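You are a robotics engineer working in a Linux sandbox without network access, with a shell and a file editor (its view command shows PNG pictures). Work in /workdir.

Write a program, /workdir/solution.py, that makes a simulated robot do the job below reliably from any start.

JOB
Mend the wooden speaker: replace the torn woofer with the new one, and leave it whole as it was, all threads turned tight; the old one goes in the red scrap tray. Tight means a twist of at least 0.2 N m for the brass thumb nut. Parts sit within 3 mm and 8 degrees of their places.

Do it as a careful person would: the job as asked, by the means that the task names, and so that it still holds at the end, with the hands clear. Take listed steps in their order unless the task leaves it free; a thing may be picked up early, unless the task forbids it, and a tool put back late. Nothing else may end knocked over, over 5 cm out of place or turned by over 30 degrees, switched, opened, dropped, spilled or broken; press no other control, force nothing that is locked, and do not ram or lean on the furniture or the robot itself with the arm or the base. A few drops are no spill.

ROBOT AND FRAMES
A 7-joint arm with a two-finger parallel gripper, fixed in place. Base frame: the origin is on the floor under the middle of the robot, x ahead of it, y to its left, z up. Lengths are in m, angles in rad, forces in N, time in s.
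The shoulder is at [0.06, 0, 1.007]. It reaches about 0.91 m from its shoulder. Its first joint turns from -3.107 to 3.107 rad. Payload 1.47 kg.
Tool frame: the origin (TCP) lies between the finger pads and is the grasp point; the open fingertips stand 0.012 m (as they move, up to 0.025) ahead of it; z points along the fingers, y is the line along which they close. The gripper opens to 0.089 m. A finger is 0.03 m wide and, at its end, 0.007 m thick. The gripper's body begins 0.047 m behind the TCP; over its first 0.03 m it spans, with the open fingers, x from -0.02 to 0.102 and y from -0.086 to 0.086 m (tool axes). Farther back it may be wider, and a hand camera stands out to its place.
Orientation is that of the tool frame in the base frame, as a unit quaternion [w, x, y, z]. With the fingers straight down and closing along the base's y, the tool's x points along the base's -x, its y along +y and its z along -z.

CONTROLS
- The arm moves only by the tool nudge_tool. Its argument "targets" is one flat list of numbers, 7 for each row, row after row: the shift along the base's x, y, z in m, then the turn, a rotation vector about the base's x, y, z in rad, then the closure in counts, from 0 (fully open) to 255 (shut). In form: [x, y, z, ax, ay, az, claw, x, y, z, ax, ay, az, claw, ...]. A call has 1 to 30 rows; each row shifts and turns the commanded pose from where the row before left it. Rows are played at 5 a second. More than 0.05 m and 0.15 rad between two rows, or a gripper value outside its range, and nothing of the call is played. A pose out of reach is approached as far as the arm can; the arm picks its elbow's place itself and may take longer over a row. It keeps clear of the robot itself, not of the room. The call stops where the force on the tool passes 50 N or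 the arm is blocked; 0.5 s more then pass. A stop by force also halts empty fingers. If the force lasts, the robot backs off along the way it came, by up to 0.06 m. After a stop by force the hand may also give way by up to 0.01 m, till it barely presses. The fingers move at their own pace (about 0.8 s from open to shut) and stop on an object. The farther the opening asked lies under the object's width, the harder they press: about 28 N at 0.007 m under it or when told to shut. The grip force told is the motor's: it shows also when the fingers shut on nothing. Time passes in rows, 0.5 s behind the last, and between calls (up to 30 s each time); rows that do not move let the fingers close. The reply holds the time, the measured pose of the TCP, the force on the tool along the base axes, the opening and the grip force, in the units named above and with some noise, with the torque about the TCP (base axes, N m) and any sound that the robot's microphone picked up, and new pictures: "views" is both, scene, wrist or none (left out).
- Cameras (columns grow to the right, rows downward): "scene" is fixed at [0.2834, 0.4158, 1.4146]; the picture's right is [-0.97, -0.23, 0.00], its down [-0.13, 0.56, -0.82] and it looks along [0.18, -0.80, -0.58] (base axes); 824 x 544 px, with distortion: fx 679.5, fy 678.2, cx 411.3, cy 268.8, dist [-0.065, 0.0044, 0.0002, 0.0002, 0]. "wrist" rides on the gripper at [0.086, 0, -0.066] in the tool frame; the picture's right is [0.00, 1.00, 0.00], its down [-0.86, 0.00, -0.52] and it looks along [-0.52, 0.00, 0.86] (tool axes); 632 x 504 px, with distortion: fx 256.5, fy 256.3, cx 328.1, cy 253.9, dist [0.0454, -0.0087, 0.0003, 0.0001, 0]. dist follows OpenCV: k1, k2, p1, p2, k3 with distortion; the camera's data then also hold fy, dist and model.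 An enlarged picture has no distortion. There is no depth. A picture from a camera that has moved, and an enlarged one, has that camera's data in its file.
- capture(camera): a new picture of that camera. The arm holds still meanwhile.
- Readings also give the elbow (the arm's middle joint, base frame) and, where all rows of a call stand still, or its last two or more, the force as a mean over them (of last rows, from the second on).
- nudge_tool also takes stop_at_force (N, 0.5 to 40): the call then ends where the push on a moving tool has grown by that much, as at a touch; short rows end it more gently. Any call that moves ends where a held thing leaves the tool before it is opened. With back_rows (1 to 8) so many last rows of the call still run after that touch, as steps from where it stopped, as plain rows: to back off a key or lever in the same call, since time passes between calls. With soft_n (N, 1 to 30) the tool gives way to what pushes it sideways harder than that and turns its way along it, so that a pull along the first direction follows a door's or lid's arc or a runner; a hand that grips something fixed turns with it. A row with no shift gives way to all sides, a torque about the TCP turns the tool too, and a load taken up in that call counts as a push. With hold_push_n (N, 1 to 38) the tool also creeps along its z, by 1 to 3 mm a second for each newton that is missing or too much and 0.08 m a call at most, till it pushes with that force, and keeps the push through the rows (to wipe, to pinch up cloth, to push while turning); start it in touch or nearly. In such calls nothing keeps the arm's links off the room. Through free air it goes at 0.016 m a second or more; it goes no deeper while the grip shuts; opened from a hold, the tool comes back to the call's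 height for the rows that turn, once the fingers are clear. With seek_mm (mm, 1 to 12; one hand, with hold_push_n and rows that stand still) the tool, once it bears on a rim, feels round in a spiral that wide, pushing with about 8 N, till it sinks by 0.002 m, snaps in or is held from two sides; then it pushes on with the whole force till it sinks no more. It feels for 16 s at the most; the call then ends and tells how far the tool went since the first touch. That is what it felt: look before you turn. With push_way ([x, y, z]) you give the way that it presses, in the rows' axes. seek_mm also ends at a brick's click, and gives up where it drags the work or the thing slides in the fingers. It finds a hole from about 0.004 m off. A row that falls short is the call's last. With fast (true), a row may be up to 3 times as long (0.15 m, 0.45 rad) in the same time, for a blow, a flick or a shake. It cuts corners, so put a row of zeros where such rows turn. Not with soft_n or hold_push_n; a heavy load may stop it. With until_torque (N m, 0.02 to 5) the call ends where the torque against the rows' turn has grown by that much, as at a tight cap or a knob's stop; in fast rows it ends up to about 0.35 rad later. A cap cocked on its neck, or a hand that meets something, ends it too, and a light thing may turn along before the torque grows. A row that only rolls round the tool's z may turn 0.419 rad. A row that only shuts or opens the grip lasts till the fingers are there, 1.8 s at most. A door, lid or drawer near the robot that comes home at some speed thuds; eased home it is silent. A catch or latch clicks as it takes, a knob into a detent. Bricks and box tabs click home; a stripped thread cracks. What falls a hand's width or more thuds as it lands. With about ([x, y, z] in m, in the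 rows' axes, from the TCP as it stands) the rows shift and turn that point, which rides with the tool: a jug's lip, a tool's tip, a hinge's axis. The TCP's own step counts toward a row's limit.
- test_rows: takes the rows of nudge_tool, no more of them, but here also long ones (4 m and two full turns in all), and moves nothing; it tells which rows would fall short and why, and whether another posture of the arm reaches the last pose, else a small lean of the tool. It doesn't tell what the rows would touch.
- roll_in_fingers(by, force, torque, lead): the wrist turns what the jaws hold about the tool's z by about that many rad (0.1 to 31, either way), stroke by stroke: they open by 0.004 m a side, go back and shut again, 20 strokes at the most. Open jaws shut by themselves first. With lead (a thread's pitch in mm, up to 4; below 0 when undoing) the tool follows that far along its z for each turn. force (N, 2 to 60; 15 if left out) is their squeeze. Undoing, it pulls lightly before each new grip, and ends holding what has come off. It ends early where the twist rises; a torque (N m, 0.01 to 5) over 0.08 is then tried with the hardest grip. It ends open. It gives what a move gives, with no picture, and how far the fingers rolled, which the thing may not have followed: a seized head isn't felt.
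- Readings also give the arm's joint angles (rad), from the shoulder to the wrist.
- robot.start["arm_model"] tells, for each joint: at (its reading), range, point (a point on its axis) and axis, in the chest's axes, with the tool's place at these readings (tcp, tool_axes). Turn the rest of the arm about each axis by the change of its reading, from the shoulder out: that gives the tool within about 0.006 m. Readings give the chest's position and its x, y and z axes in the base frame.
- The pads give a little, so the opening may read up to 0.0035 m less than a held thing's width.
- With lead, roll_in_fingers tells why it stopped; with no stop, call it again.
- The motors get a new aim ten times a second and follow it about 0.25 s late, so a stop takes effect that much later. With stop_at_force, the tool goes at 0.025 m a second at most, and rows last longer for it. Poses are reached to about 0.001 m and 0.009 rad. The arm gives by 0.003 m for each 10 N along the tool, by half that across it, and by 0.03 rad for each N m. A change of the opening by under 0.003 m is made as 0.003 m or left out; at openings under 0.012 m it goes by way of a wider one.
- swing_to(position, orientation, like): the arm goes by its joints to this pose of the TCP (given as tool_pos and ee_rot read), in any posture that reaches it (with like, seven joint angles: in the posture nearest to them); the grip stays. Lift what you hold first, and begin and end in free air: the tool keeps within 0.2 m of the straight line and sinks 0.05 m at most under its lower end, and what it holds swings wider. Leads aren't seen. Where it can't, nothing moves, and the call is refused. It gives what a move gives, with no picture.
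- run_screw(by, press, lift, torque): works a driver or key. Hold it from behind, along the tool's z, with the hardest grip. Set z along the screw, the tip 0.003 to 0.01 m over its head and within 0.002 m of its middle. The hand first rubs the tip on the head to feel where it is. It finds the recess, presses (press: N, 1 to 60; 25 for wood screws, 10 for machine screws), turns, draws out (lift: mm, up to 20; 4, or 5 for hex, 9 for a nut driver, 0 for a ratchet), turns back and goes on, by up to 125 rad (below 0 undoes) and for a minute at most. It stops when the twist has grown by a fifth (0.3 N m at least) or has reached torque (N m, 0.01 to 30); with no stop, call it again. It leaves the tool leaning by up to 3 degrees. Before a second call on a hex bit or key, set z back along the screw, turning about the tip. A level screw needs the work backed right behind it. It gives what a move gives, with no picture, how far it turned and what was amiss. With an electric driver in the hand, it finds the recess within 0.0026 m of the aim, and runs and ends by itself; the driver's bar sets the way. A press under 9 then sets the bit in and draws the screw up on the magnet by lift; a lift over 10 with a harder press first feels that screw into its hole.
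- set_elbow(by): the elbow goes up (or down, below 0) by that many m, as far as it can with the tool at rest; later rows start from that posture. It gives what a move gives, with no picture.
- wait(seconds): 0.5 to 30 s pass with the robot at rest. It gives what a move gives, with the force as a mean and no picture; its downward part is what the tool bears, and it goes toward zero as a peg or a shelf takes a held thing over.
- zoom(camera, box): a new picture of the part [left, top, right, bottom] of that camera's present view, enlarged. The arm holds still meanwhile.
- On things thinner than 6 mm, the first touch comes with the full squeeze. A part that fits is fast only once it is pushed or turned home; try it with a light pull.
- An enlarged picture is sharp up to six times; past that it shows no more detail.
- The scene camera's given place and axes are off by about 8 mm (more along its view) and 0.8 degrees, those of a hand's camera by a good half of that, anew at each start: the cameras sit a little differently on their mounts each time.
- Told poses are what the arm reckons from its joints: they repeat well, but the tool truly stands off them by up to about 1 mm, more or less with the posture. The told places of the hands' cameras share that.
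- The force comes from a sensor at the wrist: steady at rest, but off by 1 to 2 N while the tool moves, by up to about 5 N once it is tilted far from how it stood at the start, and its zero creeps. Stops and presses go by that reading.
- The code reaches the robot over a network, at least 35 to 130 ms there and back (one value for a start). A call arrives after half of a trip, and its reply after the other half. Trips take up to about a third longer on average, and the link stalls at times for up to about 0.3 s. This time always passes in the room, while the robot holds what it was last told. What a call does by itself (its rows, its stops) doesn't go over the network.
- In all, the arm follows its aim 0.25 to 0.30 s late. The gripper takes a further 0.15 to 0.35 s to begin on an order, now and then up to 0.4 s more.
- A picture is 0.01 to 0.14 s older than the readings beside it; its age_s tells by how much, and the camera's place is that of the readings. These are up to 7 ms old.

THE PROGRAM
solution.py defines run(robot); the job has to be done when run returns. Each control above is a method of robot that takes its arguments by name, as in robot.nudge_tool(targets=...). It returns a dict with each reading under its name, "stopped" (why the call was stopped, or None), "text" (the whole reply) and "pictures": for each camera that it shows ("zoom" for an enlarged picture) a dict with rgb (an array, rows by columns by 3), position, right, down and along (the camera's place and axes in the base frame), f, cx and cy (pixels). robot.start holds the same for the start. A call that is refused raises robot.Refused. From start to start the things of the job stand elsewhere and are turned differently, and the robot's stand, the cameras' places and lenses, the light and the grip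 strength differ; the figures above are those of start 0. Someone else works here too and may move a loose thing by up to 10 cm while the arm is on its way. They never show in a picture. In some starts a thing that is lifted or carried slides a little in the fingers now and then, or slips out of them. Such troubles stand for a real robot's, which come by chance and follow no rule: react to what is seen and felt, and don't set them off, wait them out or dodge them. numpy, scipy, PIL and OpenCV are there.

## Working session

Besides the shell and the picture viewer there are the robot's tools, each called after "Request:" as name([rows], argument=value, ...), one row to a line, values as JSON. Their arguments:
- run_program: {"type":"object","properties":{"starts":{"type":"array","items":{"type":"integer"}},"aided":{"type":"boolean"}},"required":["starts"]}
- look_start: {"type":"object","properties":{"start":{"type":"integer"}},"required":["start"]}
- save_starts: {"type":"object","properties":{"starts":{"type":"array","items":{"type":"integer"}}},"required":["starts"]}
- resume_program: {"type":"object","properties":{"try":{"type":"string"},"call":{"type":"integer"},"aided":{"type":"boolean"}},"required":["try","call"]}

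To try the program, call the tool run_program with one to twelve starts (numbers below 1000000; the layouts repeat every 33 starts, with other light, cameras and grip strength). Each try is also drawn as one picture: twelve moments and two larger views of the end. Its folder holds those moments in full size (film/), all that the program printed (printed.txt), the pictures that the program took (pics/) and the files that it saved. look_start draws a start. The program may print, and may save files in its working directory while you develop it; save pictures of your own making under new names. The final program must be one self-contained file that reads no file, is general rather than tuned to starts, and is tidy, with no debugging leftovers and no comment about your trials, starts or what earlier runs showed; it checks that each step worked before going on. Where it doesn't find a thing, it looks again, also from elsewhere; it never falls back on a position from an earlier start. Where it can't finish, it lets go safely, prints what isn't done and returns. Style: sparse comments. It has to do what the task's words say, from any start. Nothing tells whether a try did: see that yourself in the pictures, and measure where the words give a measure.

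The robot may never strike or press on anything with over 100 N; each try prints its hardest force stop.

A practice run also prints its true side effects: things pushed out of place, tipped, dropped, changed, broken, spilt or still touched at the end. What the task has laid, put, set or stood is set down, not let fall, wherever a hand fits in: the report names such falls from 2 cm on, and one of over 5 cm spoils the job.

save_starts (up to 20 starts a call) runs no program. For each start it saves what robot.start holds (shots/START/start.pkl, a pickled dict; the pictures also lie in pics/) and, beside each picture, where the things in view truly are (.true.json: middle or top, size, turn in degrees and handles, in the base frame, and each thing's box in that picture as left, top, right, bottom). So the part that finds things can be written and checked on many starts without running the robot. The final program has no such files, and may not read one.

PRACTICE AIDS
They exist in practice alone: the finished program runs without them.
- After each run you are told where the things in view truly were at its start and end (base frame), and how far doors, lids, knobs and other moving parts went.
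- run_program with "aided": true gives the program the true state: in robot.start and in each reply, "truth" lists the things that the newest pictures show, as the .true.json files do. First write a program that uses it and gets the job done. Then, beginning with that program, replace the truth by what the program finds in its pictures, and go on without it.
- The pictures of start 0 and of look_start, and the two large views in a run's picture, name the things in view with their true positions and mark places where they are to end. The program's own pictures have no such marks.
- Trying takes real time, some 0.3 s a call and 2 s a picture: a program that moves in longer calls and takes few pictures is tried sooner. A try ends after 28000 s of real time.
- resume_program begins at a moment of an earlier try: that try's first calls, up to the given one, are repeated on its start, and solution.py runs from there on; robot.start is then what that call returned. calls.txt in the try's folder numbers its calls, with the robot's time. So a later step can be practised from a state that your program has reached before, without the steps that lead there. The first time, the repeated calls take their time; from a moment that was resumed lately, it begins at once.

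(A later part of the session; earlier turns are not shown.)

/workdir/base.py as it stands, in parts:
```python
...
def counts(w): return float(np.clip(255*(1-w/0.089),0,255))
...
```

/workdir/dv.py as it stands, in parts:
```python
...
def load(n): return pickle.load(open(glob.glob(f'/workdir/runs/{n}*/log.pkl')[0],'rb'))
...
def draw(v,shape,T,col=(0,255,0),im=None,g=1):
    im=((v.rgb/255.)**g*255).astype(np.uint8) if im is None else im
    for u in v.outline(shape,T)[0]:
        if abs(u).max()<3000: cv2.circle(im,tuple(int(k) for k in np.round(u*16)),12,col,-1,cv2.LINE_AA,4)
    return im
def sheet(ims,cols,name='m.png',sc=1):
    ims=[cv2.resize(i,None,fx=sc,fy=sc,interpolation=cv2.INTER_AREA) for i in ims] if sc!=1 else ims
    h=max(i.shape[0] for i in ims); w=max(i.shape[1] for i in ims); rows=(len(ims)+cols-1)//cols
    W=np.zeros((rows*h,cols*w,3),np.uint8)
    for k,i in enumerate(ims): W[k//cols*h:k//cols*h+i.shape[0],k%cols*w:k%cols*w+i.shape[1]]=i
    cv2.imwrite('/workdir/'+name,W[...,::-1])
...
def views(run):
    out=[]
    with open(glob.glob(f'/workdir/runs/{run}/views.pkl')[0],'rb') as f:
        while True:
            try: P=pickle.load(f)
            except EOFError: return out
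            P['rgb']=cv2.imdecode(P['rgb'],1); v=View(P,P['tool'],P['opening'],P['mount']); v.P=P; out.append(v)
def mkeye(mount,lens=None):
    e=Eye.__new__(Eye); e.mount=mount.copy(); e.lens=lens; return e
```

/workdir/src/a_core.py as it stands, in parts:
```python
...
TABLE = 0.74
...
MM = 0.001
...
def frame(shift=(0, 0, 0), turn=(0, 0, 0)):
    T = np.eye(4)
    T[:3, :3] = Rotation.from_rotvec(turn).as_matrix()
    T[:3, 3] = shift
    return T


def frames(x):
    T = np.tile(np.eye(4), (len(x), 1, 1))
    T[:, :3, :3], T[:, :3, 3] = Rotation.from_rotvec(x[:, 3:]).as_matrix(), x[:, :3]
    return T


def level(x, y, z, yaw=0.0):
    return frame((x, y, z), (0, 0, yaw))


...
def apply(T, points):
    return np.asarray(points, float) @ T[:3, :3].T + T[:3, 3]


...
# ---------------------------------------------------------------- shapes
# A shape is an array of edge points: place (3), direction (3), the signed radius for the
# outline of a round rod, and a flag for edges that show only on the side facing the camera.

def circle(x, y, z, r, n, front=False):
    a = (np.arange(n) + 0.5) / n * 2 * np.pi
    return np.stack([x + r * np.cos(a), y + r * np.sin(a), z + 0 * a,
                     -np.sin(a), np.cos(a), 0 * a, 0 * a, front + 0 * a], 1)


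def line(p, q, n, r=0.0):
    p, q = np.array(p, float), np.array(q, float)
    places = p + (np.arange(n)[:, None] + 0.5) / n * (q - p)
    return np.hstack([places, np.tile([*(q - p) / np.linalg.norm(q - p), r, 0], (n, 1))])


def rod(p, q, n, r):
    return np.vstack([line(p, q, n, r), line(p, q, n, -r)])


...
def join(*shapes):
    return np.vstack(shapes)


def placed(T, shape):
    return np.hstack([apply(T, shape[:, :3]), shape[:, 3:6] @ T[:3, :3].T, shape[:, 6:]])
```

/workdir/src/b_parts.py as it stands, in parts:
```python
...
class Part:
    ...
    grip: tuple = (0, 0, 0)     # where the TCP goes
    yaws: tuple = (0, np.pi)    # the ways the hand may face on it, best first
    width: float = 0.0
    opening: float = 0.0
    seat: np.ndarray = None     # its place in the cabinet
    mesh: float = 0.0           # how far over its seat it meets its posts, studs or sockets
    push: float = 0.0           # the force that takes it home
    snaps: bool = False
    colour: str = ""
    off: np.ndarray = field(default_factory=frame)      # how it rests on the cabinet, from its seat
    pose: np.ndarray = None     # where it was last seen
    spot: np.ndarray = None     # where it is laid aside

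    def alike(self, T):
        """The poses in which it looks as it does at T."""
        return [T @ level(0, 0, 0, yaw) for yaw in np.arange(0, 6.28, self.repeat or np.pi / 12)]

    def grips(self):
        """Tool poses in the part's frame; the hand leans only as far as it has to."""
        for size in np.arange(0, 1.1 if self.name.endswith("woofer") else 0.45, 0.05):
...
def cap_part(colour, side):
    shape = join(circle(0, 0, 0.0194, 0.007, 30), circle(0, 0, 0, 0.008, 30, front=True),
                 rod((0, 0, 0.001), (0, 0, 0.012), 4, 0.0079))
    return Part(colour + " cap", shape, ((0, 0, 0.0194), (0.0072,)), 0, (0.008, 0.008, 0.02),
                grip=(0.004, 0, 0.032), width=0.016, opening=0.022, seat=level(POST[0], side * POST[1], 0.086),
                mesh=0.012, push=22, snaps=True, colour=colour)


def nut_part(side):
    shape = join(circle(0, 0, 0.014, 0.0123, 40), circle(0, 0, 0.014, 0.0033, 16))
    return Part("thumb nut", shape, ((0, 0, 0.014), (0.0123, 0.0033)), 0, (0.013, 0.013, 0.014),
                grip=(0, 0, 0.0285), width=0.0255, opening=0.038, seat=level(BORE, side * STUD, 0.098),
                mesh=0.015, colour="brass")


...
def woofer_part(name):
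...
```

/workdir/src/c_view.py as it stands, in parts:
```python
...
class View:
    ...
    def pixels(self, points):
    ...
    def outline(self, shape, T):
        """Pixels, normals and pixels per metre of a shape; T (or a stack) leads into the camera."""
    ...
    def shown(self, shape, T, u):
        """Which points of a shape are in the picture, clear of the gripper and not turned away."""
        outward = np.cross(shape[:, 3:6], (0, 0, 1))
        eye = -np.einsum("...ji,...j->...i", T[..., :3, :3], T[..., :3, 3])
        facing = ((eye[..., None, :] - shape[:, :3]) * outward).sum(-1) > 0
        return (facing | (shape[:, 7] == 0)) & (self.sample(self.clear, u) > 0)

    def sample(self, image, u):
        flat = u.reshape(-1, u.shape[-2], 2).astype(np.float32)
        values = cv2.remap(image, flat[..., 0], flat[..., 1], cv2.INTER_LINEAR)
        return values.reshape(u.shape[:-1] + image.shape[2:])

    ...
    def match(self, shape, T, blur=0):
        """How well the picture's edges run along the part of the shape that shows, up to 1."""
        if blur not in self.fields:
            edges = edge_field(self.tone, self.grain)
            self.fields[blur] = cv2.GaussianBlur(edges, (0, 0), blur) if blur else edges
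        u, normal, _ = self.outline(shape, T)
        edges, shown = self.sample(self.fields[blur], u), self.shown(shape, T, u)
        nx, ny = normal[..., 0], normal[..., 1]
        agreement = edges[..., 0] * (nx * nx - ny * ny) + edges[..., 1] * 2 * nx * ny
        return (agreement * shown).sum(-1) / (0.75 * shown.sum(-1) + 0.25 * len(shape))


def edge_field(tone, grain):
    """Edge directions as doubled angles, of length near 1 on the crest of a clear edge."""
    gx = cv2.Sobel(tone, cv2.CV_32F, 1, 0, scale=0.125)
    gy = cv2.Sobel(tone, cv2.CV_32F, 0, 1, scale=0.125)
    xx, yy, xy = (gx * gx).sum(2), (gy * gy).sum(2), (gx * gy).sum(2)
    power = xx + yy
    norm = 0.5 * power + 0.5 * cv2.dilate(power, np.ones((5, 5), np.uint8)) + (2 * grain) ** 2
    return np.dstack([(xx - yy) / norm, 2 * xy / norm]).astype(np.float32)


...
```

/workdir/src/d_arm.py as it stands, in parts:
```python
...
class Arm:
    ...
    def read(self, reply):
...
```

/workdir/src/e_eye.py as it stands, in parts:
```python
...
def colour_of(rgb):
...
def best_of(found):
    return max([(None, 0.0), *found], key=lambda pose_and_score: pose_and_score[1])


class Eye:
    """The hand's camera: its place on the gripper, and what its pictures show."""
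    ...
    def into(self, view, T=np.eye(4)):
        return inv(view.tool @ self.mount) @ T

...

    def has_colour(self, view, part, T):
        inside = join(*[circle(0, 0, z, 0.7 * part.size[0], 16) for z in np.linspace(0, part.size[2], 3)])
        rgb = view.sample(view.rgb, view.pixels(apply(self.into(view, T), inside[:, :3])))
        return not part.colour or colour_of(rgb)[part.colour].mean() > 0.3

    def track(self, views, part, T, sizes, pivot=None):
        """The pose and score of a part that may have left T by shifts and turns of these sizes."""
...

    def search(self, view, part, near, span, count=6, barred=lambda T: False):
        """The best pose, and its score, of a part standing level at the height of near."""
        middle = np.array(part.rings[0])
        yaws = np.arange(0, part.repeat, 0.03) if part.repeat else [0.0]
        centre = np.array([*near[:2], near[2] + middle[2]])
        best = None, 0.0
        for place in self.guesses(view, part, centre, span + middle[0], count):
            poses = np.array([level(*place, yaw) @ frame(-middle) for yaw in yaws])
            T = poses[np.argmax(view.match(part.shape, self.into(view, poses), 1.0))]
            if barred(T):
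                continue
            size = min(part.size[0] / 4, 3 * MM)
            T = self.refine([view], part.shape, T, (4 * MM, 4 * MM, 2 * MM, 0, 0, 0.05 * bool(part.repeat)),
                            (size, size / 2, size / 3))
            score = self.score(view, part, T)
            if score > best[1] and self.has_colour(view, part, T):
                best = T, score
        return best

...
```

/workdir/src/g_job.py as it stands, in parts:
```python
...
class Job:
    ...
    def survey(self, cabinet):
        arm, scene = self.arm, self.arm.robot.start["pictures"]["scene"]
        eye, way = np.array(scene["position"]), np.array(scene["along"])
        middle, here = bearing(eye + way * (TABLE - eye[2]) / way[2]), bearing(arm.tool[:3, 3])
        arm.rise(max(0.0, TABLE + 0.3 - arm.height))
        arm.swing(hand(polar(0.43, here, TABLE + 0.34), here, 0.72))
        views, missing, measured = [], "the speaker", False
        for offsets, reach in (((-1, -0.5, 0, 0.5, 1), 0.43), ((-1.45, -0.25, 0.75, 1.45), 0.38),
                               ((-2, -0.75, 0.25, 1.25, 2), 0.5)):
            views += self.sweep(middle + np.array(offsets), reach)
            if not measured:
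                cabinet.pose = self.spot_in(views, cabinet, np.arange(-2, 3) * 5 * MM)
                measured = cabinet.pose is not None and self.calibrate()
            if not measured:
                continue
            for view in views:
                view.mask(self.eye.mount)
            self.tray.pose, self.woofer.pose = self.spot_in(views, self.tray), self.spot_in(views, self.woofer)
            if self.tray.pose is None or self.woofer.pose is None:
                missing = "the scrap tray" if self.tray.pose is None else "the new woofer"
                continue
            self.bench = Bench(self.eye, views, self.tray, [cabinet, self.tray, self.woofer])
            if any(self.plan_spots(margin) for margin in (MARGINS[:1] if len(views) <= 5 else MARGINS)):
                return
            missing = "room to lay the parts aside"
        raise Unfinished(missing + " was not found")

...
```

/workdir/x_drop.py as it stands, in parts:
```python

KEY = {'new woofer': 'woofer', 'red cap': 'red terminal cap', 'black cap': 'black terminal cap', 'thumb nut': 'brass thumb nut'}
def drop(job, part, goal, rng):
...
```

```bash
cd /workdir
cat > dd.py <<'EOF'
from dv import *
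def drops(starts=(3,4,5,6,7,9,11,22)):
    for s in starts:
        V={v.P['call']:v for v in views(f'021_start{s}')}
        with open(f'runs/021_start{s}/drops.pkl','rb') as f:
            while True:
                try: d=pickle.load(f)
                except EOFError: break
                d['s']=s; d['views']=[V[c] for c in d['calls']]; d['V']=V; yield d
EOF
python - <<'EOF'
from dd import *
ims=[]
for d in drops():
    if d['name'] in('thumb nut','red cap','black cap') and (d['truth']['tilt']>5 or d['s']==5 and d['name']!='thumb nut' or d['s']==4 and d['name']=='thumb nut'):
        for v in d['views'][1::2]:
            e=mkeye(v.P['mount']); u=v.pixels(apply(e.into(v),d['truth']['centre'])); s=v.focal[0]/np.linalg.norm(apply(e.into(v),d['truth']['centre']))*.028
            im=cv2.resize(cv2.getRectSubPix(v.rgb,(int(2*s),int(2*s)),tuple(map(float,u))),(190,190)); cv2.putText(im,f"{d['s']} t{d['truth']['tilt']}",(3,15),0,.5,(0,255,0),1); ims.append(im)
sheet(ims,8)
EOF
```

```text
(no output)
```

View /workdir/m.png

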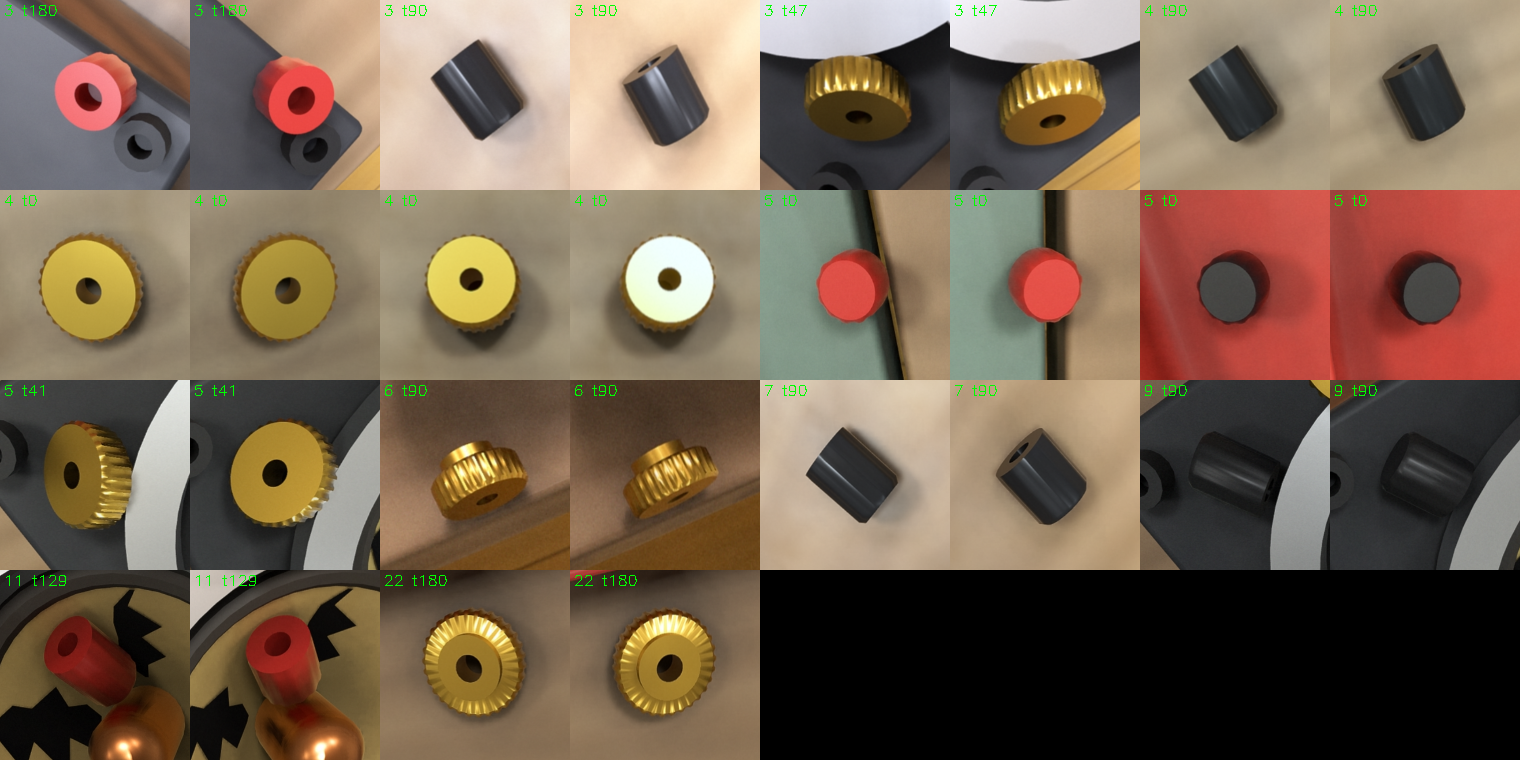

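```bash
cd /workdir && cat > ed.py <<'EOF'
def sub(path, *pairs):
    s=open(path).read()
    for a,b in pairs:
        assert s.count(a)==1,(path,a,s.count(a))
        s=s.replace(a,b)
    open(path,'w').write(s)
EOF
cp -r src src_020 && python - <<'EOF'
from ed import sub
sub('src/a_core.py',
("""# A shape is an array of edge points: place (3), direction (3), the signed radius for the
# outline of a round rod, and a flag for edges that show only on the side facing the camera.

def circle(x, y, z, r, n, front=False):""","""# A shape is an array of edge points: place (3), direction (3), the signed radius for the outline
# of a round rod, the face (1 top, -1 foot) that the edge needs to show, or else the wall beside it.

def circle(x, y, z, r, n, face=0, wall=False):"""),
("0 * a, 0 * a, front + 0 * a], 1)","0 * a, 0 * a, face + 0 * a, wall + 0 * a], 1)"),
("np.linalg.norm(q - p), r, 0], (n, 1))","np.linalg.norm(q - p), r, 0, 0], (n, 1))"))
sub('src/b_parts.py',
("circle(0, 0, 0, 0.008, 30, front=True),\n                 rod((0, 0, 0.001), (0, 0, 0.012), 4, 0.0079))",
 "circle(0, 0, 0, 0.008, 30, -1, True),\n                 rod((0, 0, 0.001), (0, 0, 0.012), 4, 0.0079))\n"
 "    solid = join(circle(0, 0, 0.0194, 0.007, 24, 1, True), circle(0, 0, 0, 0.008, 24, -1, True),\n"
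 "                 circle(0, 0, 0, 0.0032, 14, -1), rod((0, 0, 0), (0, 0, 0.017), 9, 0.0079))"),
("mesh=0.012, push=22, snaps=True, colour=colour)","mesh=0.012, push=22, snaps=True, colour=colour, solid=solid, wall=(0.001, 0.017))"),
("""circle(0, 0, 0.014, 0.0033, 16))
""","""circle(0, 0, 0.014, 0.0033, 16))
    solid = join(circle(0, 0, 0.014, 0.0123, 32, 1, True), circle(0, 0, 0.014, 0.0033, 14, 1),
                 circle(0, 0, 0.0055, 0.0128, 32, -1, True), circle(0, 0, 0, 0.0075, 22, -1),
                 circle(0, 0, 0, 0.0033, 14, -1), rod((0, 0, 0.006), (0, 0, 0.013), 4, 0.013))
"""),
("""mesh=0.015, colour="brass")""","""mesh=0.015, colour="brass", solid=solid, wall=(0.0055, 0.0135))"""),
("""    colour: str = ""
""","""    colour: str = ""
    solid: np.ndarray = None    # the shape of a round part from any side
    wall: tuple = ()            # the heights between which a round part is widest
"""))
sub('src/c_view.py',
("""        outward = np.cross(shape[:, 3:6], (0, 0, 1))
        eye = -np.einsum("...ji,...j->...i", T[..., :3, :3], T[..., :3, 3])
        facing = ((eye[..., None, :] - shape[:, :3]) * outward).sum(-1) > 0
        return (facing | (shape[:, 7] == 0)) & (self.sample(self.clear, u) > 0)
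""","""        outward = np.cross(shape[:, 3:6], (0, 0, 1)) * shape[:, 8:]
        eye = -np.einsum("...ji,...j->...i", T[..., :3, :3], T[..., :3, 3])
        wall = eye @ outward.T > (shape[:, :3] * outward).sum(1)
        face = (eye[..., 2:] - shape[:, 2]) * shape[:, 7] >= 0
        return (face | wall) & (self.sample(self.clear, u) > 0)
"""),
("""

def edge_field(""","""
    def nearness(self, shape, poses, reach):
        \"\"\"As match, for many poses, but any edge within reach pixels that runs the right way counts.\"\"\"
        angles = np.arange(8) * np.pi / 4
        agreement = edge_field(self.tone, self.grain) @ np.float32([np.cos(angles), np.sin(angles)])
        disc = cv2.getStructuringElement(cv2.MORPH_ELLIPSE, (2 * round(reach) + 1,) * 2)
        near = np.dstack([cv2.blur(cv2.dilate(np.maximum(agreement[..., k], 0) ** 2, disc), (round(reach) + 1,) * 2)
                          for k in range(8)])
        scores = []
        for T in np.array_split(poses, 1 + len(poses) // 1000):
            u, normal, _ = self.outline(shape, T)
            x, y = np.moveaxis(np.clip(u + 0.5, 0, self.size - 1).astype(int), -1, 0)
            way = np.round(np.arctan2(normal[..., 1], normal[..., 0]) * 8 / np.pi).astype(int) % 8
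            scores.append(share_of(near[y, x, way], self.shown(shape, T, u)))
        return np.concatenate(scores)


def share_of(agreement, shown):
    return (agreement * shown).sum(-1) / (0.75 * shown.sum(-1) + 0.25 * shown.shape[-1])


def edge_field("""),
("""        return (agreement * shown).sum(-1) / (0.75 * shown.sum(-1) + 0.25 * len(shape))
""","""        return share_of(agreement, shown)
"""))
sub('src/e_eye.py',
("""    def search(self, view, part, near""","""    def scan(self, views, part, middles, random):
        \"\"\"The pose and score of a part that lies anyhow, with its circles' centre near one of these points.\"\"\"
        size, count = part.size[0], len(middles)
        tilts = abs(random.normal(0, 0.55, count)) * (random.random(count) < 0.7)
        if part.wall:
            part = replace(part, shape=part.solid)
            tilts += random.choice([0, np.pi / 2, np.pi], count)
        turns = np.stack([random.uniform(0, 2 * np.pi, count), tilts, random.uniform(0, 2 * np.pi, count)], 1)
        poses = frames(np.hstack([middles, Rotation.from_euler("ZYZ", turns).as_rotvec()]))
        to_foot = frame(-part.middle())
        sparse = placed(to_foot, part.shape[::1 + len(part.shape) // 50])
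        pixels = views[0].focal[0] / np.linalg.norm(apply(self.into(views[0]), middles.mean(0)))
        reach = 1.5 * MM + 0.06 * size
        for kept in (3000, 1500, 600, 300, 150, 60, 30):
            scores = sum(view.nearness(sparse, self.into(view, poses), reach * pixels) for view in views)
            best = poses[np.argsort(-scores)[:kept]]
            steps = random.normal(0, 0.7 * reach, (kept * (4 + 12000 // kept), 6)) / np.repeat((1, 0.6 * size), 3)
            steps[::4, 5] *= 10
            poses = np.concatenate([best, np.repeat(best, len(steps) // kept, 0) @ frames(steps)])
            reach *= 0.72
        sizes = np.array([1, 1, 1, 1 / size, 1 / size, bool(part.repeat) / size]) * (MM + 0.02 * size)
        over = frame(turn=(np.pi, 0, 0) if part.wall else (0, 0, np.pi))
        found = [self.track(views, part, P @ to_foot, sizes, P) for P in (best[0], best[0] @ over)]
        return best_of((T, score) for T, score in found if all(self.has_colour(view, part, T) for view in views))

    def search(self, view, part, near"""))
sub('src/b_parts.py',
("""    def alike(self, T):""","""    def middle(self):
        return np.array((0, 0, np.mean(self.wall)) if self.wall else self.rings[0], float)

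    def alike(self, T):"""))
EOF
cat > t22.py <<'EOF'
from dd import *
import sys
mk={'red cap':lambda:cap_part('red',-1),'black cap':lambda:cap_part('black',1),'thumb nut':lambda:nut_part(1),'clamp ring':ring_part,'wire guard':guard_part,'torn woofer':lambda:woofer_part('torn woofer'),'new woofer':lambda:woofer_part('new woofer')}
rng=np.random.default_rng(1); ims=[]
for d in drops([int(a) for a in sys.argv[2:]] or (3,4,5,6,7,9,11,22)):
    if not any(k in d['name'] for k in sys.argv[1].split(',')): continue
    p=mk[d['name']](); V=d['views'][1::2] if p.wall else d['views'][::2]; e=mkeye(V[0].P['mount']); c=np.array(d['truth']['centre'])
    span=.035 if p.wall else .12; N=120000
    off=rng.uniform(-.5,.5,2)*span
    lo,hi=((.07,.115) if c[2]>.8 else (.005,.02)) if p.wall else (-.03,.15)
    M=np.hstack([c[:2]+off+rng.uniform(-span,span,(N,2)),TABLE+np.maximum(rng.uniform(lo,hi,(N,1)),0 if p.wall else p.middle()[2])])
    t0=time.time(); T,sc=e.scan(V,p,M,rng)
    if T is None: print(d['s'],d['name'],'none'); continue
    cc=apply(T,(0.0165 if 'woofer' in p.name else 0,0,p.size[2]/2))
    print(d['s'],d['name'],'sc %.2f err %.1f tilt %.0f/%d  %.0fs'%(sc,np.linalg.norm(cc-c)*1000,np.degrees(np.arccos(min(1,T[2,2]))),d['truth']['tilt'],time.time()-t0),flush=True)
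    ims.append(draw(V[0],p.solid if p.wall else p.shape,e.into(V[0],T)))
EOF
(python t22.py cap,nut > o1.txt &  python t22.py ring,woofer,guard > o2.txt; wait); paste <(cut -c1-50 o1.txt) o2.txt | column -t -s$'\t'
```

```text
bash: column: command not found
```

```bash
cd /workdir && cat o1.txt o2.txt | sed 's/clamp \|thumb \|wire //' | paste - - - 
```

```text
3 red cap sc 0.45 err 1.3 tilt 176/180  6s	3 black cap sc 0.53 err 3.1 tilt 91/90  6s	3 nut sc 0.36 err 1.7 tilt 2/0  6s
3 nut sc 0.29 err 1.2 tilt 44/47  6s	4 red cap sc 0.60 err 1.4 tilt 1/0  5s	4 black cap sc 0.59 err 0.4 tilt 90/90  5s
4 nut sc 0.55 err 0.4 tilt 3/0  5s	4 nut sc 0.62 err 0.5 tilt 2/0  5s	5 red cap sc 0.56 err 0.5 tilt 0/0  5s
5 black cap sc 0.62 err 0.6 tilt 0/0  5s	5 nut sc 0.39 err 0.6 tilt 42/41  6s	5 nut sc 0.52 err 0.6 tilt 4/0  7s
6 black cap sc 0.56 err 1.4 tilt 1/0  7s	6 nut sc 0.46 err 0.7 tilt 1/0  6s	6 nut sc 0.42 err 0.9 tilt 90/90  6s
7 red cap sc 0.57 err 0.4 tilt 0/0  6s	7 black cap sc 0.50 err 1.1 tilt 90/90  5s	7 nut sc 0.46 err 1.1 tilt 3/0  6s
7 nut sc 0.49 err 0.8 tilt 4/0  6s	9 black cap sc 0.39 err 0.8 tilt 88/90  6s	9 nut sc 0.43 err 1.7 tilt 4/0  6s
9 nut sc 0.49 err 1.4 tilt 4/0  5s	11 red cap sc 0.52 err 0.7 tilt 130/129  6s	11 black cap none
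11 nut sc 0.57 err 0.9 tilt 2/0  6s	22 red cap sc 0.51 err 0.8 tilt 0/0  6s	22 black cap none
22 nut sc 0.33 err 1.9 tilt 171/180  5s	22 nut sc 0.44 err 1.4 tilt 2/0  5s	3 ring sc 0.60 err 201.5 tilt 52/26  6s
3 torn woofer sc 0.58 err 139.1 tilt 44/62  6s	3 new woofer sc 0.49 err 164.5 tilt 54/0  6s	3 guard sc 0.58 err 0.9 tilt 1/0  7s
4 ring sc 0.94 err 153.5 tilt 61/0  4s	4 torn woofer sc 0.73 err 146.2 tilt 50/21  5s	4 new woofer sc 0.49 err 109.4 tilt 106/0  6s
4 guard sc 0.62 err 0.7 tilt 11/11  8s	5 ring sc 0.89 err 0.4 tilt 0/0  4s	5 torn woofer sc 0.70 err 0.5 tilt 1/0  5s
5 new woofer sc 0.46 err 144.8 tilt 57/46  5s	6 ring sc 0.90 err 0.8 tilt 0/0  5s	6 torn woofer sc 0.80 err 64.5 tilt 56/0  5s
6 new woofer sc 0.70 err 0.9 tilt 7/7  5s	6 guard sc 0.57 err 0.8 tilt 0/0  7s	7 ring sc 0.84 err 0.3 tilt 13/13  6s
7 new woofer sc 0.79 err 208.4 tilt 68/1  5s	9 ring sc 0.91 err 0.5 tilt 0/0  5s	9 torn woofer sc 0.68 err 0.9 tilt 0/0  6s
9 new woofer sc 0.81 err 0.4 tilt 1/1  5s	11 ring sc 0.75 err 0.7 tilt 10/10  5s	11 new woofer sc 0.68 err 110.7 tilt 51/0  5s
11 guard sc 0.57 err 0.6 tilt 7/7  7s	22 ring sc 0.83 err 0.6 tilt 22/22  4s	22 torn woofer sc 0.38 err 79.6 tilt 53/0  4s
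22 new woofer sc 0.44 err 82.7 tilt 51/63  5s	22 guard sc 0.55 err 0.6 tilt 1/0  7s	
```

```bash
cd /workdir && python - <<'EOF'
from ed import sub
sub('src/e_eye.py',
("""            best = poses[np.argsort(-scores)[:kept]]
""","""            for view in views:
                seen = self.into(view, poses)
                facing = -(seen[:, :3, 2] * seen[:, :3, 3]).sum(1) / np.linalg.norm(seen[:, :3, 3], axis=1)
                scores *= 1 if part.wall else np.clip(5 * facing - 1, 0, 1)
            best = poses[np.argsort(-scores)[:kept]]
"""))
from dd import *
for d in drops((11,22)):
    if d['name']=='black cap':
        for v in d['views'][1::2]:
            e=mkeye(v.P['mount']); p=cap_part('black',1); T=level(*d['truth']['centre'])@frame((0,0,-.01))
            inside = join(*[circle(0, 0, z, 0.7 * p.size[0], 4) for z in np.linspace(0, p.size[2], 3)])
            print(v.sample(v.rgb, v.pixels(apply(e.into(v, T), inside[:, :3])))[::2].tolist(), e.has_colour(v,p,T))
EOF
(python t22.py ring,woofer 3 4 5 6 > o1.txt &  python t22.py ring,woofer 7 9 11 22 > o2.txt; wait);  cat o1.txt o2.txt | sed 's/clamp \|thumb \|wire //' | paste - - - 
```

```text
[[27, 23, 20], [29, 24, 21], [30, 25, 22], [52, 50, 48], [53, 50, 48], [48, 45, 44]] True
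[[27, 23, 22], [45, 42, 39], [31, 26, 22], [45, 42, 39], [45, 42, 41], [45, 42, 39]] True
[[23, 17, 12], [54, 56, 56], [16, 15, 14], [52, 53, 54], [59, 61, 61], [48, 49, 50]] True
[[22, 21, 20], [46, 45, 43], [27, 26, 26], [46, 45, 44], [45, 44, 45], [41, 41, 40]] True
3 ring sc 0.77 err 1.0 tilt 26/26  5s	3 torn woofer sc 0.43 err 1.2 tilt 62/62  6s	3 new woofer sc 0.69 err 1.2 tilt 1/0  6s
4 ring sc 0.91 err 0.3 tilt 0/0  5s	4 torn woofer sc 0.75 err 1.4 tilt 20/21  6s	4 new woofer sc 0.74 err 0.5 tilt 0/0  6s
5 ring sc 0.89 err 0.4 tilt 1/0  5s	5 torn woofer sc 0.70 err 0.6 tilt 1/0  5s	5 new woofer sc 0.50 err 18.7 tilt 46/46  5s
6 ring sc 0.90 err 0.8 tilt 0/0  3s	6 torn woofer sc 0.81 err 0.5 tilt 0/0  4s	6 new woofer sc 0.70 err 0.8 tilt 7/7  4s
7 ring sc 0.84 err 0.3 tilt 13/13  6s	7 new woofer sc 0.79 err 0.9 tilt 1/1  5s	9 ring sc 0.91 err 0.5 tilt 0/0  4s
9 torn woofer sc 0.68 err 0.9 tilt 0/0  5s	9 new woofer sc 0.81 err 0.4 tilt 1/1  5s	11 ring sc 0.75 err 0.7 tilt 10/10  4s
11 new woofer sc 0.81 err 0.6 tilt 0/0  5s	22 ring sc 0.84 err 0.6 tilt 22/22  5s	22 torn woofer sc 0.29 err 17.2 tilt 9/0  4s
22 new woofer sc 0.45 err 1.4 tilt 61/63  4s		
```

```bash
cd /workdir && python - <<'EOF'
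from ed import sub
sub('src/e_eye.py',
("""        size, count = part.size[0], len(middles)
""","""        for view in views if part.colour else ():
            middles = middles[colour_of(self.colours(view, middles))[part.colour]]
        if not len(middles):
            return None, 0.0
        size, count = part.size[0], min(20 * len(middles), 150000)
        middles = random.choice(middles, count)
"""),
("""        over = frame(turn=(np.pi, 0, 0) if part.wall else (0, 0, np.pi))
        found = [self.track(views, part, P @ to_foot, sizes, P) for P in (best[0], best[0] @ over)]
""","""        others = best[0] @ np.array([frame(turn=(np.pi, 0, 0))] if part.wall else
                                    [level(0, 0, 0, yaw) for yaw in np.arange(0.2, 6.1, 0.03)])
        other = others[np.argmax(sum(view.match(part.shape, self.into(view, others @ to_foot), 1.0) for view in views))]
        found = [self.track(views, part, P @ to_foot, sizes, P) for P in (best[0], other)]
"""),
("""    def has_colour(self, view, part, T):""","""    def colours(self, view, points):
        u = view.pixels(apply(self.into(view), points))
        x, y = np.clip(u + 0.5, 0, view.size - 1).astype(int).T
        return view.rgb[y, x]

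    def has_colour(self, view, part, T):"""),
("""        rgb = view.sample(view.rgb, view.pixels(apply(self.into(view, T), inside[:, :3])))
        return not part.colour or colour_of(rgb)[part.colour].mean() > 0.3""",
"""        return not part.colour or colour_of(self.colours(view, apply(T, inside[:, :3])))[part.colour].mean() > 0.3"""))
EOF
sed 's/if not any(k in d\[.name.\] for k in sys.argv\[1\].split(.,.)): continue/if d["name"]==sys.argv[1] or ("cap" not in d["name"] and "nut" not in d["name"]): continue/; s/p=mk\[d\[.name.\]\]()/p=mk[sys.argv[1]]()/' t22.py > t23.py
(python t22.py cap,nut > o1.txt; python t22.py woofer 5 22 >> o1.txt)& (for p in "black cap" "thumb nut" "red cap"; do echo "F $p"; python t23.py "$p" | grep -v none| awk '{printf "%s%s:%s ", $1,$2,$5}'; echo; done > o2.txt); wait; cat o1.txt | sed 's/clamp \|thumb \|wire //; s/ sc//; s/ err//; s/ tilt//; s/ cap//; s/  .*s$//' | paste - - - - - -; cat o2.txt
```

```text
3 red 0.47 1.2 175/180	3 black 0.51 2.7 92/90	3 nut 0.37 1.9 2/0	3 nut 0.28 1.5 44/47	4 red 0.60 1.5 0/0	4 black 0.60 0.5 90/90
4 nut 0.53 0.8 2/0	4 nut 0.61 0.4 2/0	5 red 0.55 0.8 0/0	5 black 0.61 0.7 0/0	5 nut 0.38 0.5 42/41	5 nut 0.51 0.6 5/0
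6 black 0.56 1.5 1/0	6 nut 0.46 0.6 1/0	6 nut 0.41 1.4 90/90	7 red 0.58 0.4 0/0	7 black 0.48 1.1 90/90	7 nut 0.46 1.2 3/0
7 nut 0.49 0.6 3/0	9 black 0.37 0.7 88/90	9 nut 0.40 1.8 2/0	9 nut 0.48 1.5 3/0	11 red 0.54 0.6 130/129	11 black 0.48 1.0 1/0
11 nut 0.57 1.0 2/0	22 red 0.50 0.8 0/0	22 black 0.45 0.1 2/0	22 nut 0.34 1.3 174/180	22 nut 0.45 1.9 1/0	5 torn woofer 0.70 0.6 0/0
5 new woofer 0.69 0.3 46/46	22 torn woofer 0.29 17.4 9/0	22 new woofer 0.44 1.3 60/63			
F black cap
3red:0.32 3thumb:0.26 3thumb:0.31 4thumb:0.30 4thumb:0.33 5red:0.36 5thumb:0.32 
F thumb nut
3black:0.30 7red:0.22 9black:0.27 11red:0.18 11black:0.45 22red:0.18 22black:0.20 
F red cap
Traceback (most recent call last):
  File "/workdir/t23.py", line 12, in <module>
    t0=time.time(); T,sc=e.scan(V,p,M,rng)
                         ~~~~~~^^^^^^^^^^^
  File "<string>", line 696, in scan
ValueError: operands could not be broadcast together with remapped shapes [original->remapped]: (160,4,4)->(160,newaxis,newaxis) (24000,4,4)->(24000,newaxis,newaxis)  and requested shape (4,4)
Traceback (most recent call last):
  File "/workdir/t23.py", line 12, in <module>
    t0=time.time(); T,sc=e.scan(V,p,M,rng)
                         ~~~~~~^^^^^^^^^^^
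  File "<string>", line 696, in scan
ValueError: operands could not be broadcast together with remapped shapes [original->remapped]: (160,4,4)->(160,newaxis,newaxis) (24000,4,4)->(24000,newaxis,newaxis)  and requested shape (4,4)
```

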